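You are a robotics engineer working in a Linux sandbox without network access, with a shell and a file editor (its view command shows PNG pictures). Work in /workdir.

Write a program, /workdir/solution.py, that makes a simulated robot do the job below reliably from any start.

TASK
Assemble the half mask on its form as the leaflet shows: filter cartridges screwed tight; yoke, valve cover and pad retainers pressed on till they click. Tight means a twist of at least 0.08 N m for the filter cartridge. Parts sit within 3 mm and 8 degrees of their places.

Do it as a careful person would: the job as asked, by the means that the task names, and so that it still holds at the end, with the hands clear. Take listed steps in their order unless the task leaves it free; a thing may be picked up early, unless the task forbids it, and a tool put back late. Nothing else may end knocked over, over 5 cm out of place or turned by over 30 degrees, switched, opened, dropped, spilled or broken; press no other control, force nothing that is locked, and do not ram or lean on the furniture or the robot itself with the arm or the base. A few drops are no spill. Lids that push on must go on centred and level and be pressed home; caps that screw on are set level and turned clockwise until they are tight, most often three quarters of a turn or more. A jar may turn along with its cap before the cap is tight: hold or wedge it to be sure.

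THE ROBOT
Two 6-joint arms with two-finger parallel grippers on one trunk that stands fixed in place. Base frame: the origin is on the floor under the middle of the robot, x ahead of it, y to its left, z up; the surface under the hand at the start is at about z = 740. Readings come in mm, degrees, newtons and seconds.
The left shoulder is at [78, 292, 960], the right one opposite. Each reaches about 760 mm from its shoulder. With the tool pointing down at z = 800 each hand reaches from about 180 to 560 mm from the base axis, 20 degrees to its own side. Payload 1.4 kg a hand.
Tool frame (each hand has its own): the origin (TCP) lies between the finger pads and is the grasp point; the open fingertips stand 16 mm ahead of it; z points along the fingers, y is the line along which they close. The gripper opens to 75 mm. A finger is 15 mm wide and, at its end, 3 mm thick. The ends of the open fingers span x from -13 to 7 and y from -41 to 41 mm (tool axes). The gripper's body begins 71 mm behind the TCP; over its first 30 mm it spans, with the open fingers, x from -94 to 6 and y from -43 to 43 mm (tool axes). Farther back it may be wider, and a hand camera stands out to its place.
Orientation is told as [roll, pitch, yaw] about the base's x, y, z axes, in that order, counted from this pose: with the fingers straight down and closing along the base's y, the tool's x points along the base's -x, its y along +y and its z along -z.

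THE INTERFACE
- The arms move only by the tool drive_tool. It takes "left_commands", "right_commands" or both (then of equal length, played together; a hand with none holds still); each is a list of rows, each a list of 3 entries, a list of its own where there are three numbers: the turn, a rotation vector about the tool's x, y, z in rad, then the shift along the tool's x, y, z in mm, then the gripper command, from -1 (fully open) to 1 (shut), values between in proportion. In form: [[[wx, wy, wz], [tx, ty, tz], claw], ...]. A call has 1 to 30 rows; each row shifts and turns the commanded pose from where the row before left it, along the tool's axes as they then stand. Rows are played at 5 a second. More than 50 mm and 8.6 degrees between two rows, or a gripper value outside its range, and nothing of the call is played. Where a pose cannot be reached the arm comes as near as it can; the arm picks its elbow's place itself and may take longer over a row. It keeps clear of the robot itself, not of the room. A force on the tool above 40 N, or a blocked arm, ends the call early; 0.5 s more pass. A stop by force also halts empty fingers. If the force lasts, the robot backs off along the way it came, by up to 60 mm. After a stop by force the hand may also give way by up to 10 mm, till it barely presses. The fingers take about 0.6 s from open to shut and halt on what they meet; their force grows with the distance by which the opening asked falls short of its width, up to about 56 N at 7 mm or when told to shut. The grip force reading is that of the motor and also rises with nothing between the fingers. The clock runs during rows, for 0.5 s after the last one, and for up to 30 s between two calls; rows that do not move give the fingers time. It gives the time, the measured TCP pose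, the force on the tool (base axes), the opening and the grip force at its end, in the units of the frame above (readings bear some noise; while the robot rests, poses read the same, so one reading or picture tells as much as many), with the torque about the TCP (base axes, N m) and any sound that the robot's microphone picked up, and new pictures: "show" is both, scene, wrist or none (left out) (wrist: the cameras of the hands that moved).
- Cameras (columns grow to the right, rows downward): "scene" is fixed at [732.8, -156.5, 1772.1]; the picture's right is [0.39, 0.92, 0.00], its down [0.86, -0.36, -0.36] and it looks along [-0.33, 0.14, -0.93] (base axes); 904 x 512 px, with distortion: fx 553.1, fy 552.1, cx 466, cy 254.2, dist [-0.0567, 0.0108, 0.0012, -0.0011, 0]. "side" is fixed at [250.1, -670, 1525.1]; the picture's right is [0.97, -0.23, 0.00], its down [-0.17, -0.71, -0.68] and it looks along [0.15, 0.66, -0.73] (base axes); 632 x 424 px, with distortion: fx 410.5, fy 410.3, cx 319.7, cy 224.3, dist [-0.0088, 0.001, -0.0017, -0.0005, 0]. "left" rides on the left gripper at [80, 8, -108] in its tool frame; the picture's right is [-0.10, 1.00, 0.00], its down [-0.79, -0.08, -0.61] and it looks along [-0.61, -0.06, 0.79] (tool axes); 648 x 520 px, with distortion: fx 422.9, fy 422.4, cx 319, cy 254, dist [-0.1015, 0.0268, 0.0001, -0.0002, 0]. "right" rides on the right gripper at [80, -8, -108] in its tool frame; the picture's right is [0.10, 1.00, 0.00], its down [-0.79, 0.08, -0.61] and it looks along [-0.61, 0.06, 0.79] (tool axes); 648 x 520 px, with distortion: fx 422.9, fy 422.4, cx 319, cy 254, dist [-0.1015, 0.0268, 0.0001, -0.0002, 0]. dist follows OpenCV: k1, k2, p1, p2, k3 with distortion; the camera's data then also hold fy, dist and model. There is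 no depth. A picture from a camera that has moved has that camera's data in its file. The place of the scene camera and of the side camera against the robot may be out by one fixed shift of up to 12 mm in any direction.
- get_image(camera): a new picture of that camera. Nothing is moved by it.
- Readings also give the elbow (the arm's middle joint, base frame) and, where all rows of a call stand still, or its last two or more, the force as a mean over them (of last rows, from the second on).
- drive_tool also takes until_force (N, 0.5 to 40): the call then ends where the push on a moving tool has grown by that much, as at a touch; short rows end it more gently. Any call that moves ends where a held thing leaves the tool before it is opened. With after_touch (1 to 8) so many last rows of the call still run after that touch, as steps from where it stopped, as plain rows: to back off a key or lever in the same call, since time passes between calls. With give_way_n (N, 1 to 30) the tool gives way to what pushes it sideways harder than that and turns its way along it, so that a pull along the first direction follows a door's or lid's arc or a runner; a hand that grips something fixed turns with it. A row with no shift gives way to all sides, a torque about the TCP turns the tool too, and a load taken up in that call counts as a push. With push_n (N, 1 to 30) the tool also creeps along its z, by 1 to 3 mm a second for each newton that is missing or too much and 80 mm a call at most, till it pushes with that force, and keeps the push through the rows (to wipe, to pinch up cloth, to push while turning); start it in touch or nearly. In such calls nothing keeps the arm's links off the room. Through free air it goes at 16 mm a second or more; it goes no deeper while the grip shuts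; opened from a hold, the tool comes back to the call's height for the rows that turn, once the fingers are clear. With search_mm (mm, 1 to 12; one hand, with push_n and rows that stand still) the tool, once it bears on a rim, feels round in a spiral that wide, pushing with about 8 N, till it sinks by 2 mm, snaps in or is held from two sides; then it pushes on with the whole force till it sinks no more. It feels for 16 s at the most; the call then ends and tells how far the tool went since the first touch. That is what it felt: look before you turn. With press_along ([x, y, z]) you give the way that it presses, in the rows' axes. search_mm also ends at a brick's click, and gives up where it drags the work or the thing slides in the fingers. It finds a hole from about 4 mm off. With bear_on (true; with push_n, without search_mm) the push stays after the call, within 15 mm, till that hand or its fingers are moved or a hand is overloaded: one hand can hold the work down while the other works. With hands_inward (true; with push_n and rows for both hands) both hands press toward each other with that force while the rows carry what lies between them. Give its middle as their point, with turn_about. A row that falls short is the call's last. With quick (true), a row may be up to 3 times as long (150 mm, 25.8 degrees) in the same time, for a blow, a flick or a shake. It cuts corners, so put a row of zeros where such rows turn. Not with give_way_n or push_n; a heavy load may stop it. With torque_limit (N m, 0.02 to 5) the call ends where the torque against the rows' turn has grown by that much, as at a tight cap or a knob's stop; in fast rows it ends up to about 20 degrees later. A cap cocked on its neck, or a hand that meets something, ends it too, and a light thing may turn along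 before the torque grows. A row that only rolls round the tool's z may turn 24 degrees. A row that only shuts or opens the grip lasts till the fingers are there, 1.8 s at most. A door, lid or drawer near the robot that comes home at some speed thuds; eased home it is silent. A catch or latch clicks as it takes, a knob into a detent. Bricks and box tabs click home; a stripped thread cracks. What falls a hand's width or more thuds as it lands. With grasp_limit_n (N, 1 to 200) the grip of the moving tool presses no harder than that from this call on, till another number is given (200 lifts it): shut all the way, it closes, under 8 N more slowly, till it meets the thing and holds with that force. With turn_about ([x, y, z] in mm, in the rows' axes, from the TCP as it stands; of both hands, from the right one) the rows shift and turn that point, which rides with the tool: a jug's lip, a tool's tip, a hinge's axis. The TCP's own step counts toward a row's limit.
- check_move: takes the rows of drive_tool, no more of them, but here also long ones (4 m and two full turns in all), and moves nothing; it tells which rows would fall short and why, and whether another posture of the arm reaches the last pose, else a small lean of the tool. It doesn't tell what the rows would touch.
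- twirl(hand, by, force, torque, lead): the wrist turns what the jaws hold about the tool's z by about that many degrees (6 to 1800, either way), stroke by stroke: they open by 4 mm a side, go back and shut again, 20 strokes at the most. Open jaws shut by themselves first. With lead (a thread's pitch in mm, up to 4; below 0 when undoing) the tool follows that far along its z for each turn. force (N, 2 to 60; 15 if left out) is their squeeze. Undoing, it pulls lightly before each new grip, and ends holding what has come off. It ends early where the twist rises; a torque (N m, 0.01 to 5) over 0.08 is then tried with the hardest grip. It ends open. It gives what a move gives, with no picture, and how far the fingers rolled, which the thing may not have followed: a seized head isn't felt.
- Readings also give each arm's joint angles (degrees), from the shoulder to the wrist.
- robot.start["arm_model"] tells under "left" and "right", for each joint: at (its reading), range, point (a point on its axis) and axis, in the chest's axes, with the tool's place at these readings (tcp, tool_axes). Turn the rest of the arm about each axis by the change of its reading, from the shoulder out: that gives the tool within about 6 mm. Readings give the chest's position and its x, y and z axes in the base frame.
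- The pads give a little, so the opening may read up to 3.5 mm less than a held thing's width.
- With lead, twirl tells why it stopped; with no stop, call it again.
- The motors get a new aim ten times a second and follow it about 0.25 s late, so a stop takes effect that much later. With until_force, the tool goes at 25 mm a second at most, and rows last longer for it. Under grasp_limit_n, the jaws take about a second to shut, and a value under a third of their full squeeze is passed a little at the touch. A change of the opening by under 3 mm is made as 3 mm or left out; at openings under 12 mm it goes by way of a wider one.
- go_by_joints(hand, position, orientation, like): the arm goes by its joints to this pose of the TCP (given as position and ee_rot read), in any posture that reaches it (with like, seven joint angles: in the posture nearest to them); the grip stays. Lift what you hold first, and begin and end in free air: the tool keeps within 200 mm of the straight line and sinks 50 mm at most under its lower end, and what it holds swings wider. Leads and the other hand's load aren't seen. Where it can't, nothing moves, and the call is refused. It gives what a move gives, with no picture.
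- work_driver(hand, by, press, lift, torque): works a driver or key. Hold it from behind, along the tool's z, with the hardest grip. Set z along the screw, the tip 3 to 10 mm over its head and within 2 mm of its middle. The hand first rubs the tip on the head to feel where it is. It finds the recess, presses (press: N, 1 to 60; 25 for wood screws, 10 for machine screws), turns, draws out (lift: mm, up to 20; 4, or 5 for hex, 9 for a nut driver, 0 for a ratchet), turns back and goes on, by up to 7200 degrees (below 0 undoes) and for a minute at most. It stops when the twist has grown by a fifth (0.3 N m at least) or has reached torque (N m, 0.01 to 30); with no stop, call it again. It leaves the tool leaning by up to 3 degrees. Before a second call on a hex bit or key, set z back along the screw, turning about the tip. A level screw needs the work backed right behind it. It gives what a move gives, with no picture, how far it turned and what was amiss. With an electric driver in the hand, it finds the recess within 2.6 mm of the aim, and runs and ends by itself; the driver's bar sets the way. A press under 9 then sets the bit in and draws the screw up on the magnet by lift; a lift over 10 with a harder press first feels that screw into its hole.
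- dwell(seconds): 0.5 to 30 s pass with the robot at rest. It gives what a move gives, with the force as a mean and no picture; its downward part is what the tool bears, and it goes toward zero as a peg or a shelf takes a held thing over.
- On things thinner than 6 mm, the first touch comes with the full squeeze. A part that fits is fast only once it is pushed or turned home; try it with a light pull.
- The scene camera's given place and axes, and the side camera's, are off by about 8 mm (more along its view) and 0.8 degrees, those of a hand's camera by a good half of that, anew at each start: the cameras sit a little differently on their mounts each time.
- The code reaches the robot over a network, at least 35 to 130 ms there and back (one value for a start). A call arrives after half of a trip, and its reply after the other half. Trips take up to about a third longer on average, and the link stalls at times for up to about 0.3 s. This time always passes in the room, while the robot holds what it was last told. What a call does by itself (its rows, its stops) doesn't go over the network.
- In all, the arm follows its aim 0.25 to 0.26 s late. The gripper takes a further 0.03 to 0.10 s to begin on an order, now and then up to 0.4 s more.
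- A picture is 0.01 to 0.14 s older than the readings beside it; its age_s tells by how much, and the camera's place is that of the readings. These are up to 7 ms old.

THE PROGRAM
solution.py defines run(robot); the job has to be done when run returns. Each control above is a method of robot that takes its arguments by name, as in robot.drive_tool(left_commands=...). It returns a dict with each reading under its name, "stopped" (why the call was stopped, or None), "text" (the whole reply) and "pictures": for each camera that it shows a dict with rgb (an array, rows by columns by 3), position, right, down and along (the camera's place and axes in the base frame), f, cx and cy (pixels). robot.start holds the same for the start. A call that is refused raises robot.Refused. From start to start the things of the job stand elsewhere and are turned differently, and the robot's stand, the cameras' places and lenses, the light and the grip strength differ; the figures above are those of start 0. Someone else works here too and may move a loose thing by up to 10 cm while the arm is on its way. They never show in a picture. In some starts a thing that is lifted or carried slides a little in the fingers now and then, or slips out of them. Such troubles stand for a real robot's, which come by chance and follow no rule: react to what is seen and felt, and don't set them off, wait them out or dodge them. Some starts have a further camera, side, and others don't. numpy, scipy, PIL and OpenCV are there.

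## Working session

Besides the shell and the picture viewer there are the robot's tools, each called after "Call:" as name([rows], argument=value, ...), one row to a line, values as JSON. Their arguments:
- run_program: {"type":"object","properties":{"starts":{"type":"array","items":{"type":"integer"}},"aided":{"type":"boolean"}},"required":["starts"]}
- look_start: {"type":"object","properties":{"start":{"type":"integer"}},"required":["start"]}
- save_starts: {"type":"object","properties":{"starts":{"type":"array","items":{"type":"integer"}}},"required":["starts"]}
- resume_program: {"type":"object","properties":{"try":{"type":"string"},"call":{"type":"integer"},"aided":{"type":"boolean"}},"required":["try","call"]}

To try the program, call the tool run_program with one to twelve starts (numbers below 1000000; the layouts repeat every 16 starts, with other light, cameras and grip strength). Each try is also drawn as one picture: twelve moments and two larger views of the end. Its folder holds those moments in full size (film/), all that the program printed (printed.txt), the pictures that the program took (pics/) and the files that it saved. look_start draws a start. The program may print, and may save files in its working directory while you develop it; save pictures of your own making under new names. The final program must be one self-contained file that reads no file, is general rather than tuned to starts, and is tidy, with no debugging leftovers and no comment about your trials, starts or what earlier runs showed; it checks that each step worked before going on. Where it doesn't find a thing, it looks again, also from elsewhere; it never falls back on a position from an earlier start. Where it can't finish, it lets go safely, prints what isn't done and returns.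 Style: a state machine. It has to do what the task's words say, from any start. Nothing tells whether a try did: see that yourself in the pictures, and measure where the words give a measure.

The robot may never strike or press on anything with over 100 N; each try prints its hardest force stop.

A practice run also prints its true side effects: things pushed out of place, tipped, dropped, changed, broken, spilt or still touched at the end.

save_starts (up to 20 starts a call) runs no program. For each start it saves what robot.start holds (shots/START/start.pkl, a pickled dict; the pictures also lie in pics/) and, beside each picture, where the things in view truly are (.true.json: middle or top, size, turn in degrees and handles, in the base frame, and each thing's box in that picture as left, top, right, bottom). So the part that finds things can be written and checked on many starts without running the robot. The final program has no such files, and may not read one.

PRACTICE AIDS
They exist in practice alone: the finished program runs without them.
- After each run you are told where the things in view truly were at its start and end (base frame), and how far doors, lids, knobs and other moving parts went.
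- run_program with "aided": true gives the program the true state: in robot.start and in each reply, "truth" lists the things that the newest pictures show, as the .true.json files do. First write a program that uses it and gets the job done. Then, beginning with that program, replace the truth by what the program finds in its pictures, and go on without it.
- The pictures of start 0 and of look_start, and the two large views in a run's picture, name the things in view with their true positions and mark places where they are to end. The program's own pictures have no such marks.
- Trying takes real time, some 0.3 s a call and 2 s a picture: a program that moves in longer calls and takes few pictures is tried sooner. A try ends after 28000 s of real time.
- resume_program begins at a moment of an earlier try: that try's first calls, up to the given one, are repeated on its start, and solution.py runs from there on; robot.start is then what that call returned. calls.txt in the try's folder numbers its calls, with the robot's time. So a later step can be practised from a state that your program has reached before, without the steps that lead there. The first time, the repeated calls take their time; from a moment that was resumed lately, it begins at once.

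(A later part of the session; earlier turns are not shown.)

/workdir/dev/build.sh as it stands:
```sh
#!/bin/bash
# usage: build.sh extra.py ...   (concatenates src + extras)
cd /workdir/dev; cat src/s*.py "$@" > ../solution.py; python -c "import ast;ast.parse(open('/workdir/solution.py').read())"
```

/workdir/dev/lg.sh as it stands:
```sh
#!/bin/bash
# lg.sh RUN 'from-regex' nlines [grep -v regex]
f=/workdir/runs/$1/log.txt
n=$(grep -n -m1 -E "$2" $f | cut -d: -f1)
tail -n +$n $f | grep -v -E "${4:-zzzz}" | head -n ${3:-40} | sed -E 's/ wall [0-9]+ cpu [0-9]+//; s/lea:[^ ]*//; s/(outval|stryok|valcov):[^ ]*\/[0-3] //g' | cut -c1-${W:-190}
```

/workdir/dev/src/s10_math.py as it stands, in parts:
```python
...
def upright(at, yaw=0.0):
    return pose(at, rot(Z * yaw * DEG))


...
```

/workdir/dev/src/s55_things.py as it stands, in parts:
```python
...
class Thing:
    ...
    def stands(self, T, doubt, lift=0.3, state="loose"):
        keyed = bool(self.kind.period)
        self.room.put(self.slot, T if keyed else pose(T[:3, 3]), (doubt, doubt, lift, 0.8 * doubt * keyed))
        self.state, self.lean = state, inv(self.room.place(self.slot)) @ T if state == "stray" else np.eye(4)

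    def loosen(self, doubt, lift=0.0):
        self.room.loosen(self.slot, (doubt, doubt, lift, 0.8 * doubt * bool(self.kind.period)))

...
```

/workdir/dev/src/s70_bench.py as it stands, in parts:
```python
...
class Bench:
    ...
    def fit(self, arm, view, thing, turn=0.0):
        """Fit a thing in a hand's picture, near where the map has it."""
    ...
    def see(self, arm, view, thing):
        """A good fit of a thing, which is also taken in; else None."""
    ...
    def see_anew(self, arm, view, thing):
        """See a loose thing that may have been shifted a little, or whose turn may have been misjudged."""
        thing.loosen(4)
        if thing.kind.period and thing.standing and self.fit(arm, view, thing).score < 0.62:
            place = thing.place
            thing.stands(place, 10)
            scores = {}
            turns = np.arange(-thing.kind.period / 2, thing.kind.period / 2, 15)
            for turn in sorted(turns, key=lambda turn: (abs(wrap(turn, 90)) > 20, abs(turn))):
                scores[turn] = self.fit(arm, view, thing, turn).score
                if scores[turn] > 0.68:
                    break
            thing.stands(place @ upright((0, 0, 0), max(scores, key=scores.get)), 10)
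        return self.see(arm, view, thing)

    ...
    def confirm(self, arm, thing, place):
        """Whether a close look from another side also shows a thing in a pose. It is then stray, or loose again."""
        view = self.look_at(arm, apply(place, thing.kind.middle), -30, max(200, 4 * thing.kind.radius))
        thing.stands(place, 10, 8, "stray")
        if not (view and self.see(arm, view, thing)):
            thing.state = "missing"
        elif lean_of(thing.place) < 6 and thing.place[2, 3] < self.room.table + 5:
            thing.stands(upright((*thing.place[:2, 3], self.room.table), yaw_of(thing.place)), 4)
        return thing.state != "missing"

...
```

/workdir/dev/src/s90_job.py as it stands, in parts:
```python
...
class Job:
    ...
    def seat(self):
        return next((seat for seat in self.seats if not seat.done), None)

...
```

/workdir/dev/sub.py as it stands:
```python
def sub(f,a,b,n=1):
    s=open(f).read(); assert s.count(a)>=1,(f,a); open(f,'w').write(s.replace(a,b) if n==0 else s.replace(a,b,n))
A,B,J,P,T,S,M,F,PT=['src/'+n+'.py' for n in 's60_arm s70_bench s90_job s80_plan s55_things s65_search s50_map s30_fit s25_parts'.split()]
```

```bash
cd /workdir/dev; cat > /tmp/e.py <<'EOF'
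from sub import *
sub(B, '''        """See a loose thing that may have been shifted a little, or whose turn may have been misjudged."""
        thing.loosen(4)
        if thing.kind.period and thing.standing and self.fit(arm, view, thing).score < 0.62:
            place = thing.place
            thing.stands(place, 10)
            scores = {}
''', '''        """See a thing that may have been shifted a little, or whose turn may have been misjudged."""
        thing.loosen(4)
        if thing.kind.period and self.fit(arm, view, thing).score < 0.62:
            place, doubts, scores = thing.place, (10, 0.3 if thing.standing else 5, thing.state), {}
            thing.stands(place, *doubts)
''')
sub(B, "thing.stands(place @ upright((0, 0, 0), max(scores, key=scores.get)), 10)", "thing.stands(place @ upright((0, 0, 0), max(scores, key=scores.get)), *doubts)")
sub(B, "if not (view and self.see(arm, view, thing)):", "if not (view and self.see_anew(arm, view, thing)):")
EOF
cp /tmp/e.py ./_e.py && python _e.py; rm _e.py; cat src/s65_search.py; cat cfg5.py cfg4.py; ls /workdir/runs/065_start209/ | grep state; ./lg.sh 065_start209 '==|!!' 40
```

```text
# ---------------------------------------------------------------- finding things by their colours

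# Lack of green, warmth and brightness (logarithms, against the table beside it): means, then spreads.
PAINTS = {
    "table": ((0, 0, -0.1), (0.04, 0.12, 0.45)),
    "white": ((0.095, 0.025, 0.38), (0.045, 0.07, 0.2)),
    "paper": ((0.095, 0.02, 0.15), (0.045, 0.08, 0.45)),
    "pale": ((0.085, 0.035, 0.13), (0.045, 0.07, 0.25)),
    "grey": ((0.115, -0.015, -0.08), (0.045, 0.06, 0.25)),
    "slate": ((0.11, -0.01, -0.55), (0.05, 0.07, 0.28)),
    "black": ((0.1, 0, -0.93), (0.06, 0.08, 0.52)),
    "yellow": ((-0.35, 0.6, -0.27), (0.17, 0.24, 0.4)),
    "orange": ((0.04, 0.62, -0.4), (0.13, 0.24, 0.4)),
    "blue": ((0.11, -0.27, -0.52), (0.07, 0.16, 0.35)),
    "teal": ((-0.01, -0.27, -0.55), (0.06, 0.12, 0.4)),
    "magenta": ((0.75, 0.18, -0.65), (0.18, 0.08, 0.45)),
    "wood": ((0.04, 0.36, -0.05), (0.08, 0.13, 0.35)),
}


def likeness(tones, usual, spreads):
    return np.exp(-0.5 * (((tones - usual) / spreads) ** 2).sum(-1))


def frame(length, width, z):
    corners = np.array([(length, width, z), (-length, width, z), (-length, -width, z), (length, -width, z)], float)
    return np.vstack([np.linspace(a, b, 7, endpoint=False) for a, b in zip(corners, np.roll(corners, -1, 0))])


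def strips(rises, offsets):
    return np.array([UPSLOPE * max(s, 0) + X * min(s, 0) + Y * y for s in rises for y in offsets])


# For each kind: patches of points with their paint. The first marks its middle, the last lies round it.
PATCHES = {
    FORM: [("wood", np.vstack([circle(20, 40), oval(52, 42, 20)])),
           ("slate", np.vstack([frame(88, 78, 10), oval(78, 68, 10)])),
           ("table", frame(104, 94, 0))],
    LEAFLET: [("paper", strips((8, 30, 60, 90), np.linspace(-200, 200, 9))),
              ("table", np.vstack([strips((-8, -20, -32), np.linspace(-200, 200, 7)),
                                   strips((0, 12), (-245, -222, 222, 245))]))],
    FACEPIECE: [("grey", np.vstack([circle(8, 55), oval(30, 24, 54), oval(52, 44, 47)])),
                ("slate", np.vstack([circle(5.5, 63, 8, at) for at in PORTS.values()])), ("table", oval(76, 66, 0))],
    BOWL: [("grey", np.vstack([circle(8, 45, 8), circle(22, 45)])), ("teal", oval(63, 53, 60)),
           ("table", oval(80, 70, 0))],
    YOKE: [("black", np.linspace((-44, 0, 9), (44, 0, 9), 16)), ("table", frame(54, 16, 3))],
    OUTLET: [("orange", np.vstack([circle(2, 6, 4), circle(6, 2, 8)])), ("table", circle(17, 0))],
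    INLET: [("yellow", np.vstack([circle(2, 6, 4), circle(6, 2, 8)])), ("table", circle(17, 0))],
    COVER: [("black", np.vstack([circle(6, 24, 6), circle(15, 22)])), ("table", circle(26, 0))],
    CARTRIDGE: [("slate", np.vstack([circle(6, 32, 6), circle(15, 32)])), ("pale", circle(25.5, 33)),
                ("table", circle(36, 12))],
    PAD: [("white", np.vstack([circle(7, 10, 6), circle(18, 10)])), ("table", circle(29, 0))],
    RETAINER: [("blue", np.vstack([circle(8, 13, 8), circle(25, 12)])), ("table", circle(37, 0))],
}


class Survey:
    """A picture of the table, with its colours told against the table's own."""

    STEP = 3.0
    GRID = np.stack(np.meshgrid(np.arange(180, 880, STEP), np.arange(-760, 660, STEP), indexing="ij"), -1)

    def __init__(self, picture, table):
        self.picture, self.table, self.back = picture, table, inv(picture.pose)
        red, green, blue = np.moveaxis(np.log(picture.rgb + 4), -1, 0)
        tone = np.dstack([(red + blue) / 2 - green, (red - blue) / 2, (red + green + blue) / 3])
        samples, shown = self.level(tone, 0)
        samples = samples[shown]
        usual = np.percentile(samples, (30, 50, 50), 0).diagonal() if len(samples) else np.zeros(3)
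        for width in (0.05, 0.03, 0.02):
            weights = likeness(samples, usual, (width, 2 * width, 20 * width))
            usual = (weights @ samples + usual) / (weights.sum() + 1)
        size, local = int(55 * picture.focal[0] / (picture.pose[2, 3] - table)), usual
        for width in (0.035, 0.025):
            bare = likeness(tone, local, (width, 2 * width, 16 * width)) * (picture.blocked == 0)
            sums = cv2.blur(cv2.blur(np.dstack([bare[..., None] * tone, bare]), (2 * size + 1,) * 2), (size + 1,) * 2)
            local = (sums[..., :3] + 0.02 * usual) / (sums[..., 3:] + 0.02)
        self.paints = {name: likeness(tone - local, *paint).astype(np.float32) for name, paint in PAINTS.items()}
        self.paints["other"] = np.exp(-8 * self.paints["table"])

    def level(self, image, height):
        """An image laid on the grid at a height over the table, and which of its cells show."""
        seen = apply(self.back, np.dstack([self.GRID, np.full(self.GRID.shape[:2], self.table + height)]))
        return self.picture.sample(self.picture.project(seen), image), self.picture.shows(seen)

    def seeds(self, kind, paint=None, count=10):
        """Places where there is a patch of a paint (else of a kind's main one), of about the kind's size."""
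        main, points = PATCHES[kind][0]
        image, shown = self.level(self.paints[paint or main], points[:, 2].mean())
        size = np.sqrt(points[:, :2].var(0).prod() ** 0.5 + 30) / self.STEP
        inner, outer = (cv2.GaussianBlur(image * shown, (0, 0), k * size) for k in (1, 2.2))
        response = inner - outer
        peaks = (response == ndimage.maximum_filter(response, 7)) & (response > 0.04)
        strongest = np.argsort(-response[peaks])[:count]
        return [np.r_[at, self.table + points[:, 2].mean()] for at in self.GRID[peaks][strongest]]

    def scores(self, kind, places, yaw):
        """How well a kind, turned by a yaw, matches at each of the places: from 0 to 1."""
        R, patches, score = rot(Z * yaw * DEG), PATCHES[kind], 1.0
        for paint, points in patches:
            if paint == "table":
                eye = (self.picture.pose[:3, 3] - places.mean(0)) @ R
                points = points[~kind.shape.hides(points + (0, 0, 0.5), eye)]
            seen = apply(self.back, places[:, None] + points @ R.T)
            shown, pixels = self.picture.shows(seen), self.picture.project(seen)
            shares = shown / np.maximum(shown.sum(1, keepdims=True), 0.85 * len(points))
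            score = score * (self.picture.sample(pixels, self.paints[paint]) * shares).sum(1)
        spill = (self.picture.sample(pixels, self.paints[patches[0][0]]) * shares).sum(1)
        return score ** (2 / len(patches)) * (1 - spill) ** 3

    def match(self, kind, at):
        """The best score of a kind near a place, and its pose. The leaflet faces the robot."""
        grid = np.stack(np.meshgrid(*[np.linspace(-1, 1, 9)] * 2), -1).reshape(-1, 2)
        reach = {LEAFLET: 170, YOKE: 30}.get(kind, 0.25 * kind.radius + 3)
        yaws = np.arange(-24, 25, 12) if kind is LEAFLET else np.arange(0, max(kind.period, 1), 12)
        for narrowing in (1, 3, 9):
            places = np.c_[at + grid * reach / narrowing, np.full(len(grid), self.table)]
            scores = np.array([self.scores(kind, places, yaw) for yaw in yaws])
            turn, place = np.unravel_index(scores.argmax(), scores.shape)
            at, yaw = places[place, :2], yaws[turn]
            yaws = yaw + np.unique(np.arange(-2, 3) * 4 / narrowing * bool(kind.period))
            if scores.max() < 0.05:
                break
        return scores.max(), upright((*at, self.table), yaw)

    def find(self, kinds):
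        matches = [Sighting(*self.match(kind, at[:2]), kind, self.picture) for kind in kinds for at in self.seeds(kind)]
        return [sighting for sighting in matches if sighting.score > 0.2]

    def extent(self):
        """How far the bare table is seen to go to each side."""
        bare, shown = self.level(self.paints["table"], 0)
        y = self.GRID[0, ndimage.binary_opening((bare > 0.8) & shown, np.ones((20, 4))).any(0), 1]
        return {hand: (side * y).max(initial=0) for hand, side in SIDE.items()}

    def openness(self):
        """How far (mm) the table is seen to be bare round each cell of the grid."""
        bare, shown = self.level(self.paints["table"], 0)
        return (ndimage.distance_transform_edt((cv2.blur(bare, (3, 3)) > 0.15) & shown) * self.STEP).astype(np.float32)

    def clutter(self, things):
        """Lumps for whatever else lies on the table near these things."""
        bare, shown = self.level(self.paints["table"], 0)
        taken = cv2.blur(((bare < 0.05) & shown).astype(np.float32), (5, 5))[::5, ::5] > 0.6
        cells = self.GRID[::5, ::5][taken]
        gaps = [(level_gaps(cells, t.kind.lumps_at(t.place)), 15 + 0.7 * t.kind.height) for t in things]
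        keep = np.all([gap > own for gap, own in gaps], 0) & np.any([gap < 170 for gap, _ in gaps], 0)
        return [(x, y, 0, 0, 0, 12, self.table + 28) for x, y in cells[keep]]


Sighting = collections.namedtuple("Sighting", "score place kind picture")


def covers(kind, T, point):
    """Whether a point lies within the footprint of a thing at T, or right beside that of a small one."""
    return level_gaps(point, kind.lumps_at(T)) < max(10 - 0.1 * kind.radius, 1)


def distinct(sightings):
    """The sightings that no surer one contradicts, the surest first."""
    kept = []
    for new in sorted(sightings, key=lambda sighting: -sighting.score):
        if not any(covers(a.kind, a.place, b.place[:3, 3]) for old in kept for a, b in ((old, new), (new, old))):
            kept.append(new)
    return kept
RESUME='/workdir/runs/055_start118/state_582.pkl'
STOP_AFTER = lambda job: job.state is State.SCREW or job.seat.troubles > 8
STOP_AFTER = lambda job: job.seat and job.seat.troubles > 0 or job.seats[0].done
state_0.pkl
state_141.pkl
state_142.pkl
state_147.pkl
state_148.pkl
state_151.pkl
state_153.pkl
state_158.pkl
state_213.pkl
state_214.pkl
state_219.pkl
state_22.pkl
state_220.pkl
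state_223.pkl
state_225.pkl
state_230.pkl
state_24.pkl
state_287.pkl
state_3.pkl
state_47.pkl
state_54.pkl
state_57.pkl
state_75.pkl
state_76.pkl
state_77.pkl
state_82.pkl
== c0 t0 SURVEY facepiece None | 
  things form fix 570,-122 | leafle fix 731,-145 | facepi loo 525,286 | yoke loo 641,222 | outlet loo 591,125 | inlet  loo 561,36 | inlet  loo 661,-26 | valve  loo 289,76 | cartri loo 376,-1
== c3 t8 CALIBRATE facepiece None | masfac:506,289,773/-43/0
    v000 see retainer OK s 0.85 n 295 sur 0.9 at [ 457.4 -347.8  739.7] 0.0 drift [ 0.1  0.5 -0.1]
    v000 see retainer OK s 0.85 n 201 sur 0.5 at [ 459.8 -464.   739.7] 0.0 drift [-0.1  0.1 -0.1]
    v000 see cartridge OK s 0.89 n 373 sur 0.5 at [ 451.5 -240.4  739.7] 0.0 drift [ 0.   0.3 -0.5]
    v000 see inlet valve OK s 0.92 n 50 sur 0.7 at [537.7  37.8 739.7] 0.0 drift [-0.2 -0.2 -0.3]
    v000 see inlet valve OK s 0.94 n 67 sur 0.5 at [640.  -25.2 739.7] 0.0 drift [-0.1 -0.3  0.4]
      grip [75] moved [-0.8 -0.7 -0.8]
    v001 see retainer OK s 0.80 n 207 sur 0.3 at [ 457.3 -346.7  739.7] 0.0 drift [-0.3 -0.3  0.2]
    v001 see cartridge OK s 0.87 n 340 sur 0.5 at [ 451.8 -239.8  739.8] 0.0 drift [-0.3 -0.3  0.2]
    v001 see dust pad OK s 0.94 n 109 sur 0.2 at [ 555.5 -311.2  739.7] 0.0 drift [-0.1 -0.2  0.2]
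    v001 see inlet valve OK s 0.94 n 69 sur 0.7 at [641.1 -24.5 739.7] 0.0 drift [-0.  -0.7  0.8]
    v002 see retainer OK s 0.87 n 233 sur 0.9 at [ 456.9 -346.8  739.7] 0.0 drift [-0.1 -0.4  0.2]
    v002 see cartridge OK s 0.92 n 360 sur 0.3 at [ 451.4 -241.   739.7] 0.0 drift [ 0.  -0.1 -0.2]
    v002 see dust pad OK s 0.94 n 108 sur 0.1 at [ 555.4 -312.3  739.7] 0.0 drift [0.  0.  0.1]
    v002 see inlet valve OK s 0.95 n 67 sur 0.5 at [539.   38.  739.6] 0.0 drift [-0.4 -0.7  0.3]
    v002 see inlet valve OK s 0.96 n 69 sur 0.5 at [640.7 -25.1 739.6] 0.0 drift [-0.2 -0.7  0.5]
    v003 see yoke OK s 0.78 n 319 sur 1.4 at [623.6 230.4 739.8] 86.2 drift [ 0.1 -0.3  0.3]
    v003 see outlet valve OK s 0.90 n 69 sur 0.7 at [574.6 135.6 739.8] 0.0 drift [ 0.2 -0.4  0.2]
    v003 see inlet valve OK s 0.95 n 69 sur 0.4 at [544.5  45.4 739.8] 0.0 drift [-0.2  0.1  0.1]
    v003 see inlet valve OK s 0.92 n 54 sur 0.2 at [647.  -16.5 739.8] 0.0 drift [-0.   0.   0.2]
    v004 see cartridge OK s 0.88 n 234 sur 0.8 at [ 460.3 -234.5  739.9] 0.0 drift [-0.4  0.9 -0.5]
    v004 see dust pad OK s 0.91 n 108 sur 0.4 at [ 564.9 -304.8  739.8] 0.0 drift [-0.1  0.3 -0.1]
    v004 see inlet valve OK s 0.94 n 68 sur 0.3 at [544.9  46.1 739.8] 0.0 drift [0.  0.1 0.3]
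    v005 see outlet valve OK s 0.88 n 66 sur 0.8 at [574.2 138.1 739.8] 0.0 drift [ 0.7 -0.4  0.6]
    v005 see inlet valve OK s 0.92 n 68 sur 0.6 at [545.3  47.  739.8] 0.0 drift [ 0.5 -0.6  0.5]
    v005 see inlet valve OK s 0.93 n 43 sur 0.6 at [647.5 -14.9 739.8] 0.0 drift [ 0.5 -0.4  0.5]
  offsets [ -1.88  -0.56  -0.14   2.13  -1.25   1.93   0.76  -0.99  -0.17  -0.96   0.68   3.1  739.81   0.     0.01   0.01  -4.61   3.57   2.77] [array([  83.91,    8.44, -102.67]), array([ 
== c22 t52 SURVEY facepiece None | masfac:506,289,773/-43/0 
  things form fix 557,-112 | leafle fix 716,-132 | facepi loo 508,296 | yoke loo 624,232 | outlet loo 574,138 | inlet  loo 545,47 | inlet  loo 647,-14 | valve  loo 274,83 | cartri loo 363,-1
== c24 t58 CHOOSE facepiece None | masfac:506,289,773/-43/0
  plan inlet valve [647.54 -14.9 ] 2.1 left tilt 53 w 9 loose 0 spot [455.  60.]
== c24 t58 FETCH facepiece left | masfac:506,289,773/-43/0
    v006 see inlet valve OK s 0.87 n 68 sur 0.7 at [644.7 -14.  739.9] 0.0 drift [ 0.2  0.1 -0. ]
      settle 1 [-0.4  0.5  1.1]
    v007 see inlet valve OK s 0.84 n 66 sur 0.4 at [644.3 -13.7 740. ] 0.0 drift [ 0.2 -0.1  0.3]
      settle 3 [0.5 0.2 1.1]
    v008 see inlet valve OK s 0.78 n 47 sur 1.1 at [644.3 -13.7 740. ] 0.0 drift [ 0.7 -1.4  0.1]
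      settle 1 [ 0.4 -0.   0. ]
```

```bash
cd /workdir/dev; cat lg.sh; grep -n '^== ' /workdir/runs/065_start209/log.txt | cut -c1-200 | sed -n 8,20p; cat > cfg6.py <<'EOF'
RESUME='/workdir/runs/065_start209/state_77.pkl'
STOP_AFTER = lambda job: job.seats[0].done or job.seat.troubles > 6
EOF
./build.sh dbg.py cfg6.py
```

```text
#!/bin/bash
# lg.sh RUN 'from-regex' nlines [grep -v regex]
f=/workdir/runs/$1/log.txt
n=$(grep -n -m1 -E "$2" $f | cut -d: -f1)
tail -n +$n $f | grep -v -E "${4:-zzzz}" | head -n ${3:-40} | sed -E 's/ wall [0-9]+ cpu [0-9]+//; s/lea:[^ ]*//; s/(outval|stryok|valcov):[^ ]*\/[0-3] //g' | cut -c1-${W:-190}
51:== c54 t105 wall 91 cpu 12 FETCH facepiece left | masfac:506,289,773/-43/0 lea:810,-144,873/-90/0
54:== c57 t113 wall 99 cpu 13 CHOOSE facepiece left | masfac:506,289,773/-43/0
56:== c57 t113 wall 100 cpu 14 FETCH facepiece left | masfac:506,289,773/-43/0
64:== c75 t136 wall 120 cpu 15 OFFER facepiece left | masfac:504,289,796/-43/0
68:== c76 t140 wall 124 cpu 16 RECOVER facepiece left | masfac:504,289,796/-43/0
69:== c77 t141 wall 125 cpu 16 SURVEY facepiece left | masfac:504,289,796/-43/0
71:== c82 t156 wall 140 cpu 19 CHOOSE facepiece left | 
72:== c82 t156 wall 140 cpu 19 HUNT facepiece left | 
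120:== c141 t724 wall 1533 cpu 1049 CHOOSE facepiece left | 
121:== c141 t724 wall 1533 cpu 1049 CHOOSE facepiece left | 
123:== c141 t724 wall 1533 cpu 1049 RECOVER facepiece left | 
124:== c142 t755 wall 1544 cpu 1049 SURVEY facepiece left | 
126:== c147 t769 wall 1556 cpu 1054 CHOOSE facepiece left | 
```

Call:
resume_program(try="065_start209", call=77, aided=true)

```text
start 209: the program ran to its end; ended at 350 s after 115 calls; force stops 0; side effects: none; picture: runs/067_start209/film.png
truly, at the start (base frame, mm): mask facepiece middle [506.0, 289.0, 773.0], turned -43.0 degrees; inlet valve middle [543.0, 38.0, 748.0], turned -155.0 degrees; inlet valve middle [643.0, -25.0, 748.0], turned -124.0 degrees; outlet valve middle [573.0, 127.0, 748.0], turned -45.0 degrees; dust pad middle [560.0, -311.0, 745.0], turned -152.0 degrees; dust pad middle [270.0, -260.0, 745.0], turned -14.0 degrees; valve cover middle [272.0, 78.0, 752.0], turned -111.0 degrees; strap yoke middle [624.0, 222.0, 746.0], turned -95.0 degrees; filter cartridge middle [457.0, -241.0, 758.0], turned -162.0 degrees; pad retainer middle [462.0, -346.0, 747.0], turned 83.0 degrees; filter cartridge middle [359.0, -166.0, 758.0], turned -68.0 degrees; pad retainer middle [465.0, -464.0, 747.0], turned -10.0 degrees; yellow wedge middle [493.0, -709.0, 753.0], turned 180.0 degrees
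truly, at the end (base frame, mm): mask facepiece middle [554.0, -121.0, 783.0], turned -90.0 degrees; inlet valve middle [543.0, 38.0, 748.0], turned -155.0 degrees; inlet valve middle [462.0, 52.0, 748.0], turned -88.0 degrees; outlet valve middle [571.0, 127.0, 748.0], turned -44.0 degrees; dust pad middle [560.0, -311.0, 745.0], turned -152.0 degrees; dust pad middle [270.0, -260.0, 745.0], turned -14.0 degrees; valve cover middle [272.0, 78.0, 752.0], turned -111.0 degrees; strap yoke middle [624.0, 222.0, 746.0], turned -95.0 degrees; filter cartridge middle [457.0, -241.0, 758.0], turned -162.0 degrees; pad retainer middle [462.0, -346.0, 747.0], turned 83.0 degrees; filter cartridge middle [359.0, -166.0, 758.0], turned -68.0 degrees; pad retainer middle [465.0, -464.0, 747.0], turned -10.0 degrees; leaflet middle [810.0, -144.0, 873.0], turned -90.0 degrees
```

```bash
cd /workdir/dev; W=220 ./lg.sh 067_start209 '==' 90; ls /workdir/runs/067_start209/
```

```text
== c77 t141 SURVEY facepiece left | 
  things form fix 556,-112 | leafle fix 716,-130 | facepi mis 589,83 | yoke loo 618,233 | outlet loo 570,138 | inlet  loo 542,46 | inlet  loo 458,56 | valve  loo 271,80 | cartri loo 363,-161 | dust p loo 276,-257 | retai
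== c82 t158 CHOOSE facepiece left | 
== c82 t158 HUNT facepiece left | 
    v000 see facepiece OK s 0.79 n 272 sur 0.6 at [483.7 356.6 739.5] -32.5 drift [-0.  0. -0.]
== c88 t174 CHOOSE facepiece left | 
  plan facepiece [483.65 356.62] -4.4 left tilt 60 w 6 loose 0 spot None
== c88 t174 FETCH facepiece left | 
    v001 see facepiece OK s 0.81 n 109 sur 0.8 at [484.5 357.6 741.1] -33.4 drift [ 0.2 -0.1  0.2]
      settle 1 [ 0.2 -0.5 -0.4]
    v002 see facepiece OK s 0.86 n 82 sur 1.0 at [484.1 357.9 741.3] -32.3 drift [ 0.2 -1.  -0.5]
      settle 1 [ 0.3 -0.7  0.3]
    v003 see facepiece OK s 0.84 n 92 sur 2.0 at [483.4 357.1 741.7] -32.5 drift [ 0.7  0.7 -1.1]
      settle 1 [0.3 0.7 0.7]
    v004 see facepiece OK s 0.82 n 91 sur 1.4 at [483.4 357.1 741.7] -32.5 drift [ 0.6  1.9 -1.1]
      settle 4 [1.  0.5 1.1]
    v005 see facepiece OK s 0.81 n 91 sur 1.4 at [483.1 356.4 741.9] -32.6 drift [ 0.2  1.3 -0.8]
      settle 2 [-0.7 -0.2  0.9]
    v006 see facepiece OK s 0.85 n 92 sur 1.3 at [483.1 356.4 741.9] -32.6 drift [ 0.5  1.7 -0.9]
== c120 t212 PRESENT facepiece left | masfac:493,348,774/56/180
== c122 t225 CHOOSE facepiece left | masfac:493,348,774/56/180
  plan facepiece [396.76   4.12] 11.9 right tilt 11 w 30.7 stray 41 spot None
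== c122 t225 FETCH facepiece right | masfac:493,348,774/56/180
    v007 see facepiece OK s 0.64 n 481 sur 3.0 at [403.8  17.2 859.8] -19.2 drift [ 0.  0. -0.]
== c125 t239 CHOOSE facepiece right | masfac:390,-9,880/-105/51 
  plan facepiece [403.76  17.22] 11.9 right tilt 11 w 30.7 stray 51 spot None
== c125 t239 FETCH facepiece right | masfac:390,-9,880/-105/51 
    v008 see facepiece OK s 0.63 n 467 sur 0.3 at [404.6  17.3 858.8] -19.4 drift [ 0.  0. -0.]
      settle 1 [ 0.4 -0.3 -0.3]
    v009 see facepiece OK s 0.65 n 539 sur 0.1 at [404.6  17.9 858.9] -19.3 drift [ 0.  0. -0.]
      settle 2 [0.1 0.2 0.9]
    v010 see facepiece OK s 0.71 n 555 sur 0.2 at [404.7  18.5 858.7] -19.2 drift [-0.  0. -0.]
      grip [33.7] moved [ 1.  -1.  -1.1]
      relax [] moved [ 0.5 -1.   0. ]
== c142 t268 RELEASE facepiece right | masfac:390,-10,880/-105/51 
    v011 load facepiece OK s 0.67 n 544 sur 5.0 moved [-1.4  0.2  3.2] [-0.2 -0.3 -0.5] w 29.2
== c147 t283 STAGE facepiece right | masfac:389,-10,903/-104/51
    v012 load facepiece OK s 0.75 n 547 sur 5.1 moved [0.1 0.2 0.1] [-0.2  0.1  0. ] w 29.2
      relax [] moved [ 0.7 -0.6  0.9]
    v013 see facepiece OK s 0.71 n 600 sur 1.7 at [354.5 -31.8 741.9] -0.1 drift [-0.2 -0.5 -0.7]
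== c154 t299 CHOOSE facepiece right | masfac:352,-37,773/-92/0
== c154 t299 CHOOSE facepiece right | masfac:352,-37,773/-92/0
  plan facepiece [354.49 -31.82] 25.2 right tilt 26 w 30.7 loose 0 spot None
== c154 t299 FETCH facepiece right | masfac:352,-37,773/-92/0
    v014 see facepiece OK s 0.77 n 604 sur 1.0 at [354.  -33.9 742. ] -0.3 drift [0.3 0.5 0.4]
      settle 1 [-0.9  0.4  0.1]
    v015 see facepiece OK s 0.75 n 625 sur 1.0 at [353.9 -33.1 741.9] -0.3 drift [ 0.5 -0.3  0.6]
      settle 2 [0.5 0.1 1.1]
    v016 see facepiece OK s 0.72 n 620 sur 1.1 at [353.9 -33.1 741.9] -0.3 drift [ 0.9 -1.1  0.6]
      grip [33.7] moved [-0.3  0.1 -0.8]
      relax [] moved [ 0.6 -0.2  1.1]
    v017 load facepiece OK s 0.73 n 570 sur 1.0 moved [0.6 0.1 0.4] [0.  0.1 0. ] w 28.9
== c173 t327 OFFER facepiece right | masfac:352,-35,798/-91/0
    v018 see form OK s 0.99 n 61 sur 1.2 at [ 556.2 -113.6  741.9] 1.5 drift [-0.4  2.   0.2]
    v018 load facepiece OK s 0.72 n 570 sur 1.0 moved [ 0. -0. -0.] [ 0.  0. -0.] w 28.9
   sight [-1.84  0.25 34.87] [ 0.1 -0.   0.2]
      settle 5 [-0.9  0.2  0.2]
    v019 see form OK s 0.99 n 62 sur 0.9 at [ 556.2 -113.6  741.9] 1.5 drift [-0.1  1.5  0.7]
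    v019 load facepiece OK s 0.73 n 571 sur 1.1 moved [ 0.1 -0.  -0. ] [-0.  0. -0.] w 28.9
   sight [-0.19 -0.91 22.08] [-0.3 -0.   0. ]
    v020 see form OK s 0.97 n 68 sur 1.1 at [ 556.2 -113.9  741.9] 1.4 drift [-0.3  1.5  0.6]
    v020 load facepiece OK s 0.71 n 570 sur 1.0 moved [-0.1  0.   0. ] [-0.  -0.1  0. ] w 28.9
   sight [-0.86 -0.57  1.14] [-0.   0.2 -0. ]
      relax [] moved [ 0.1 -0.4  1.2]
== c191 t350 INSPECT facepiece right | masfac:554,-121,784/-90/0 
    v021 see form OK s 0.94 n 78 sur 1.0 at [ 556.2 -113.9  741.9] 1.4 drift [-0.   1.9  0.6]
    v021 see facepiece OK s 0.74 n 619 sur 1.5 at [ 555.9 -114.4  752.4] 1.4 drift [ 0.1  0.9 -0.2]
   measure facepiece [-1.07 -0.53  1.26]
== end c192 t350 wall 254 done 1 troubles [2, 0, 0, 0, 0, 0, 0, 0, 0, 0, 0, 0]
calls.txt
film
film.png
jumps.txt
log.txt
pics
printed.txt
solution.py
state_120.pkl
state_122.pkl
state_125.pkl
state_142.pkl
state_147.pkl
state_154.pkl
state_173.pkl
state_191.pkl
state_77.pkl
state_82.pkl
state_88.pkl
v000.jpg
v000.pkl
v001.jpg
v001.pkl
v002.jpg
v002.pkl
v003.jpg
v003.pkl
v004.jpg
v004.pkl
v005.jpg
v005.pkl
v006.jpg
v006.pkl
v007.jpg
v007.pkl
v008.jpg
v008.pkl
v009.jpg
v009.pkl
v010.jpg
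v010.pkl
v011.jpg
v011.pkl
v012.jpg
v012.pkl
v013.jpg
v013.pkl
v014.jpg
v014.pkl
v015.jpg
v015.pkl
v016.jpg
v016.pkl
v017.jpg
v017.pkl
v018.jpg
v018.pkl
v019.jpg
v019.pkl
v020.jpg
v020.pkl
v021.jpg
v021.pkl
```

View /workdir/runs/067_start209/film.png

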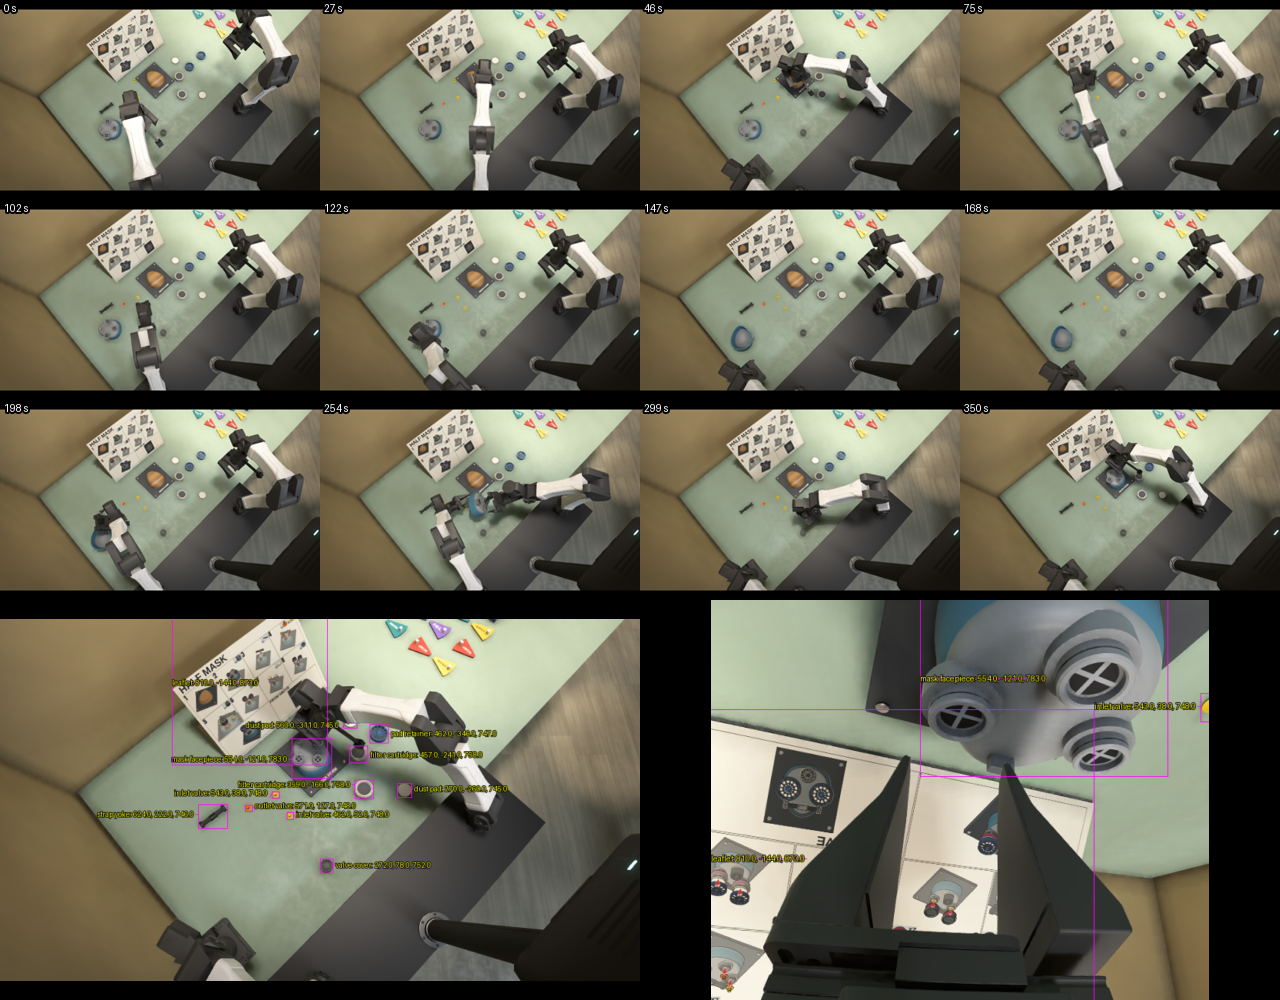

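```bash
cd /workdir/dev; cp -r src bak/src_067; for r in 058_start129 058_start130; do echo $r; grep -n -E '^== |DROPPED' /workdir/runs/$r/log.txt | sed -E 's/ wall [0-9]+ cpu [0-9]+//' | cut -c1-120 | sed -n 1,24p; done
```

```text
058_start129
1:== c0 t0 SURVEY facepiece None | 
3:== c3 t8 CALIBRATE facepiece None | masfac:506,289,773/-43/0
35:== c22 t52 SURVEY facepiece None | masfac:506,289,773/-43/0 lea:810,-144,873/-90/0
37:== c24 t58 CHOOSE facepiece None | masfac:506,289,773/-43/0
39:== c24 t58 FETCH facepiece left | masfac:506,289,773/-43/0
46:== c40 t84 STAGE facepiece left | masfac:506,289,773/-43/0 inlval:644,-25,777/-123/0 lea:810,-144,873/-90/0
49:== c47 t99 CHOOSE facepiece left | masfac:506,289,773/-43/0 lea:810,-144,873/-90/0
51:== c47 t99 FETCH facepiece left | masfac:506,289,773/-43/0 lea:810,-144,873/-90/0
54:== c50 t106 CHOOSE facepiece left | masfac:506,289,773/-43/0
56:== c50 t106 FETCH facepiece left | masfac:506,289,773/-43/0
64:== c66 t127 OFFER facepiece left | masfac:506,289,796/-43/0
66:DROPPED facepiece [574. -64. 829.]
68:== c68 t135 RECOVER facepiece left | masfac:506,289,796/-43/0
69:== c70 t139 SURVEY facepiece left | masfac:506,289,796/-43/0
71:== c75 t156 CHOOSE facepiece left | masfac:558,98,774/107/179
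72:== c75 t156 HUNT facepiece left | masfac:558,98,774/107/179
114:== c144 t691 CHOOSE facepiece left | masfac:558,98,774/107/179 lea:810,-144,873/-90/0
115:== c144 t691 CHOOSE facepiece left | masfac:558,98,774/107/179 lea:810,-144,873/-90/0
117:== c144 t691 RECOVER facepiece left | masfac:558,98,774/107/179 lea:810,-144,873/-90/0
118:== c145 t722 SURVEY facepiece left | masfac:558,98,774/107/179 lea:810,-144,873/-90/0
120:== c163 t767 CHOOSE facepiece left | masfac:558,98,774/107/179
122:== c163 t767 FETCH facepiece left | masfac:558,98,774/107/179
125:== c166 t776 RECOVER facepiece left | masfac:558,98,774/107/179 lea:810,-144,873/-90/0
126:== c168 t801 SURVEY facepiece left | masfac:558,98,774/107/179 lea:810,-144,873/-90/0
058_start130
1:== c0 t0 SURVEY facepiece None | 
3:== c6 t18 CALIBRATE facepiece None | masfac:633,300,773/149/0
17:== c26 t64 SURVEY facepiece None | masfac:633,300,773/149/0 lea:797,-77,873/-91/0
19:== c31 t79 CHOOSE facepiece None | masfac:633,300,773/149/0
21:== c32 t92 FETCH facepiece left | masfac:633,300,773/149/0
23:== c35 t100 CHOOSE facepiece left | masfac:633,300,773/149/0 lea:797,-77,873/-91/0
25:== c35 t100 FETCH facepiece left | masfac:633,300,773/149/0 lea:797,-77,873/-91/0
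35:== c51 t131 STAGE facepiece left | masfac:632,300,794/149/0 lea:797,-77,873/-91/0
39:== c52 t133 RECOVER facepiece left | masfac:632,300,794/149/0 lea:797,-77,873/-91/0
40:== c53 t134 SURVEY facepiece left | masfac:632,300,794/149/0 lea:797,-77,873/-91/0
42:== c58 t149 CHOOSE facepiece left | masfac:611,305,773/148/0
44:== c59 t164 FETCH facepiece left | masfac:611,305,773/148/0
53:== c81 t193 STAGE facepiece left | masfac:608,304,793/148/1
57:== c89 t211 CHOOSE facepiece left | masfac:421,-295,773/120/0 lea:797,-77,873/-91/0
59:== c91 t238 FETCH facepiece right | masfac:421,-295,773/120/0 lea:797,-77,873/-91/0
71:== c107 t262 RECOVER facepiece right | masfac:421,-295,773/120/0 lea:797,-77,873/-91/0
72:== c109 t266 SURVEY facepiece right | masfac:421,-295,773/120/0 lea:797,-77,873/-91/0
74:== c114 t282 CHOOSE facepiece right | masfac:424,-290,773/121/0
76:== c115 t288 FETCH facepiece right | masfac:424,-290,773/121/0
78:== c118 t295 CHOOSE facepiece right | masfac:424,-290,773/121/0 lea:797,-77,873/-91/0
80:== c118 t295 FETCH facepiece right | masfac:424,-290,773/121/0 lea:797,-77,873/-91/0
89:== c134 t315 OFFER facepiece right | masfac:421,-287,797/121/1 lea:797,-77,873/-91/0
91:DROPPED facepiece [ 502. -202.  822.]
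93:== c137 t326 RECOVER facepiece right | masfac:421,-287,797/121/1 lea:797,-77,873/-91/0
```

```bash
cd /workdir/dev; grep -n -E '^== ' /workdir/runs/058_start130/log.txt | sed -E 's/ wall [0-9]+ cpu [0-9]+//' | cut -c1-120 | sed -n 23,28p; cat > cfg6.py <<'EOF'
RESUME='/workdir/runs/058_start129/state_70.pkl'
STOP_AFTER = lambda job: job.seats[0].done or job.seat.troubles > 6
EOF
./build.sh dbg.py cfg6.py
```

```text
93:== c137 t326 RECOVER facepiece right | masfac:421,-287,797/121/1 lea:797,-77,873/-91/0
94:== c139 t330 SURVEY facepiece right | masfac:421,-287,797/121/1 lea:797,-77,873/-91/0
96:== c144 t345 CHOOSE facepiece right | masfac:490,-357,774/126/180
97:== c144 t345 HUNT facepiece right | masfac:490,-357,774/126/180
104:== c158 t423 CHOOSE facepiece right | masfac:490,-357,774/126/180 lea:797,-77,873/-91/0
106:== c158 t423 FETCH facepiece right | masfac:490,-357,774/126/180 lea:797,-77,873/-91/0
```

Call:
resume_program(try="058_start129", call=70, aided=true)

```text
start 129: the program ran to its end; ended at 329 s after 96 calls; force stops 0; side effects: none; picture: runs/068_start129/film.png
truly, at the start (base frame, mm): mask facepiece middle [506.0, 289.0, 773.0], turned -43.0 degrees; inlet valve middle [543.0, 38.0, 748.0], turned -155.0 degrees; inlet valve middle [643.0, -25.0, 748.0], turned -124.0 degrees; outlet valve middle [573.0, 127.0, 748.0], turned -45.0 degrees; dust pad middle [560.0, -311.0, 745.0], turned -152.0 degrees; dust pad middle [270.0, -260.0, 745.0], turned -14.0 degrees; valve cover middle [272.0, 78.0, 752.0], turned -111.0 degrees; strap yoke middle [624.0, 222.0, 746.0], turned -95.0 degrees; filter cartridge middle [457.0, -241.0, 758.0], turned -162.0 degrees; pad retainer middle [462.0, -346.0, 747.0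], turned 83.0 degrees; filter cartridge middle [359.0, -166.0, 758.0], turned -68.0 degrees; pad retainer middle [465.0, -464.0, 747.0], turned -10.0 degrees
truly, at the end (base frame, mm): mask facepiece middle [554.0, -120.0, 783.0], turned -90.0 degrees; inlet valve middle [543.0, 38.0, 748.0], turned -155.0 degrees; inlet valve middle [461.0, 52.0, 748.0], turned -88.0 degrees; outlet valve middle [575.0, 128.0, 748.0], turned -46.0 degrees; dust pad middle [560.0, -311.0, 745.0], turned -152.0 degrees; dust pad middle [270.0, -260.0, 745.0], turned -14.0 degrees; valve cover middle [272.0, 78.0, 752.0], turned -111.0 degrees; strap yoke middle [624.0, 222.0, 746.0], turned -95.0 degrees; filter cartridge middle [457.0, -241.0, 758.0], turned -162.0 degrees; pad retainer middle [462.0, -346.0, 747.0], turned 83.0 degrees; filter cartridge middle [359.0, -166.0, 758.0], turned -68.0 degrees; pad retainer middle [465.0, -464.0, 747.0], turned -10.0 degrees; leaflet middle [810.0, -144.0, 873.0], turned -90.0 degrees
```

```bash
cd /workdir/dev; W=170 ./lg.sh 068_start129 '==' 70 'settle|relax|grip '; cat > cfg6.py <<'EOF'
RESUME='/workdir/runs/058_start130/state_139.pkl'
STOP_AFTER = lambda job: job.seats[0].done or job.seat.troubles > 8
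EOF
./build.sh dbg.py cfg6.py
```

```text
== c70 t139 SURVEY facepiece left | 
  things form fix 555,-114 | leafle fix 714,-132 | facepi mis 555,-113 | yoke loo 618,229 | outlet mis 569,135 | inlet  loo 541,44 | inlet  loo 456,56 | valve  loo 273,77
== c75 t157 CHOOSE facepiece left | masfac:558,98,774/107/179
== c75 t157 HUNT facepiece left | masfac:558,98,774/107/179
    v000 see facepiece OK s 0.80 n 300 sur 0.3 at [556. 104. 740.] 18.4 drift [0. 0. 0.]
== c81 t174 CHOOSE facepiece left | masfac:558,98,774/107/179 
  plan facepiece [555.99 103.96] -4.4 left tilt 60 w 6 loose 0 spot None
== c81 t174 FETCH facepiece left | masfac:558,98,774/107/179 
    v001 see facepiece OK s 0.87 n 110 sur 2.1 at [554.4  98.8 741.2] 18.9 drift [0.1 0.7 0.7]
    v002 see facepiece OK s 0.75 n 85 sur 1.8 at [554.4  98.8 741.2] 18.9 drift [ 1.  -3.7 -0.8]
    v003 see facepiece OK s 0.85 n 131 sur 3.1 at [553.6 102.  741.6] 18.8 drift [-0.4 -2.6 -1.1]
    v004 see facepiece OK s 0.84 n 128 sur 2.0 at [553.6 102.  741.6] 18.8 drift [-0.3 -3.1 -0.5]
== c106 t206 PRESENT facepiece left | masfac:558,98,774/107/179 
== c108 t217 CHOOSE facepiece left | masfac:558,98,774/107/179 
  plan facepiece [398.24 -29.58] 11.9 right tilt 11 w 30.7 stray 40 spot None
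== c108 t217 FETCH facepiece right | masfac:558,98,774/107/179 
    v005 see facepiece OK s 0.71 n 564 sur 2.5 at [398.9 -22.6 871.7] 168.6 drift [0. 0. 0.]
== c111 t229 CHOOSE facepiece right | masfac:391,-49,895/80/48 
  plan facepiece [398.87 -22.55] 11.9 right tilt 11 w 30.7 stray 48 spot None
== c111 t229 FETCH facepiece right | masfac:391,-49,895/80/48 
    v006 see facepiece OK s 0.73 n 588 sur 0.4 at [400.6 -23.3 871.3] 168.1 drift [0. 0. 0.]
    v007 see facepiece OK s 0.74 n 604 sur 0.2 at [400.  -22.7 871. ] 168.2 drift [0. 0. 0.]
    v008 see facepiece OK s 0.78 n 547 sur 0.4 at [399.1 -21.5 871.3] 168.3 drift [0. 0. 0.]
== c126 t256 RELEASE facepiece right | masfac:391,-49,894/79/48 
    v009 load facepiece OK s 0.75 n 517 sur 2.1 moved [-0.6  0.5  1.2] [-0.8 -0.2  0.5] w 29.2
== c131 t271 STAGE facepiece right | masfac:391,-49,918/79/48 
    v010 load facepiece OK s 0.77 n 517 sur 2.2 moved [ 0.1 -0.1  0.2] [ 0.1  0.1 -0. ] w 29.2
    v011 see facepiece OK s 0.78 n 602 sur 1.0 at [353.8 -31.1 741.8] 125.0 drift [-0.1 -0.3 -0.8]
== c138 t285 CHOOSE facepiece right | masfac:353,-33,773/34/0 
== c138 t285 CHOOSE facepiece right | masfac:353,-33,773/34/0 
  plan facepiece [353.78 -31.13] 21.9 right tilt 20 w 30.7 loose 0 spot None
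== c138 t285 FETCH facepiece right | masfac:353,-33,773/34/0 
    v012 see facepiece OK s 0.81 n 602 sur 1.8 at [354.9 -30.9 741.9] 124.8 drift [-0.7 -0.7 -1.2]
    v013 see facepiece OK s 0.81 n 622 sur 1.5 at [354.7 -31.  741.9] 124.7 drift [-0.7 -0.7 -1.1]
    v014 see facepiece OK s 0.80 n 619 sur 1.4 at [354.7 -31.  741.9] 124.7 drift [-1.3 -0.6 -1.2]
    v015 load facepiece OK s 0.78 n 599 sur 1.3 moved [0.3 0.4 0.7] [-0.3  0.1  0.1] w 29.2
== c154 t309 OFFER facepiece right | masfac:352,-33,797/34/1 
    v016 see form OK s 0.99 n 59 sur 0.9 at [ 555.3 -115.5  741.8] 1.2 drift [-0.   1.5  0.2]
    v016 load facepiece OK s 0.79 n 599 sur 1.3 moved [-0.  -0.   0.1] [ 0. -0. -0.] w 29.2
   sight [-0.34  0.95 35.81] [-0.2  0.   0.1]
    v017 see form OK s 0.99 n 66 sur 0.9 at [ 555.3 -115.5  741.8] 1.2 drift [0.1 1.8 0.7]
    v017 load facepiece OK s 0.79 n 599 sur 1.3 moved [ 0. -0. -0.] [ 0. -0. -0.] w 29.2
   sight [-0.43  0.08 19.22] [-0.1  0.  -0.1]
    v018 see form OK s 0.98 n 70 sur 0.9 at [ 555.1 -115.7  741.9] 1.2 drift [-0.1  1.5  0.3]
    v018 load facepiece OK s 0.77 n 598 sur 1.2 moved [-0.  0. -0.] [-0. -0.  0.] w 29.2
   sight [-0.38 -0.32  1.34] [-0.1  0.1 -0.1]
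== c165 t329 INSPECT facepiece right | masfac:554,-120,784/-90/0 
    v019 see form OK s 0.94 n 93 sur 0.8 at [ 555.1 -115.7  741.9] 1.2 drift [-0.2  1.6  0.2]
    v019 see facepiece OK s 0.78 n 634 sur 1.4 at [ 555.3 -116.   752.5] 1.0 drift [-0.   0.7 -0.5]
   measure facepiece [-0.52 -0.17  1.3 ]
== end c166 t329 wall 235 done 1 troubles [2, 0, 0, 0, 0, 0, 0, 0, 0, 0, 0, 0]
```

Call:
resume_program(try="058_start130", call=139, aided=true)

```text
start 130: the program ran to its end; ended at 535 s after 104 calls; force stops 0; side effects: none; picture: runs/069_start130/film.png
truly, at the start (base frame, mm): mask facepiece middle [633.0, 300.0, 773.0], turned 149.0 degrees; inlet valve middle [327.0, 161.0, 748.0], turned -161.0 degrees; inlet valve middle [446.0, 60.0, 748.0], turned 131.0 degrees; outlet valve middle [335.0, -32.0, 748.0], turned -93.0 degrees; dust pad middle [288.0, -360.0, 745.0], turned -158.0 degrees; dust pad middle [359.0, -157.0, 745.0], turned -48.0 degrees; valve cover middle [373.0, 268.0, 752.0], turned 112.0 degrees; strap yoke middle [429.0, -10.0, 746.0], turned -168.0 degrees; filter cartridge middle [326.0, -487.0, 758.0], turned -140.0 degrees; pad retainer middle [625.0, -466.0, 747.0], turned -179.0 degrees; filter cartridge middle [360.0, -580.0, 758.0], turned -178.0 degrees; pad retainer middle [575.0, -328.0, 747.0], turned 55.0 degrees
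truly, at the end (base frame, mm): mask facepiece middle [554.0, -120.0, 783.0], turned -90.0 degrees; inlet valve middle [327.0, 161.0, 748.0], turned -161.0 degrees; inlet valve middle [446.0, 60.0, 748.0], turned 131.0 degrees; outlet valve middle [335.0, -32.0, 748.0], turned -93.0 degrees; dust pad middle [288.0, -360.0, 745.0], turned -158.0 degrees; dust pad middle [359.0, -157.0, 745.0], turned -48.0 degrees; valve cover middle [373.0, 268.0, 752.0], turned 112.0 degrees; strap yoke middle [429.0, -10.0, 746.0], turned -168.0 degrees; filter cartridge middle [326.0, -487.0, 758.0], turned -140.0 degrees; pad retainer middle [625.0, -466.0, 747.0], turned -179.0 degrees; filter cartridge middle [360.0, -580.0, 758.0], turned -178.0 degrees; pad retainer middle [597.0, -341.0, 747.0], turned 61.0 degrees; leaflet middle [797.0, -77.0, 873.0], turned -91.0 degrees
```

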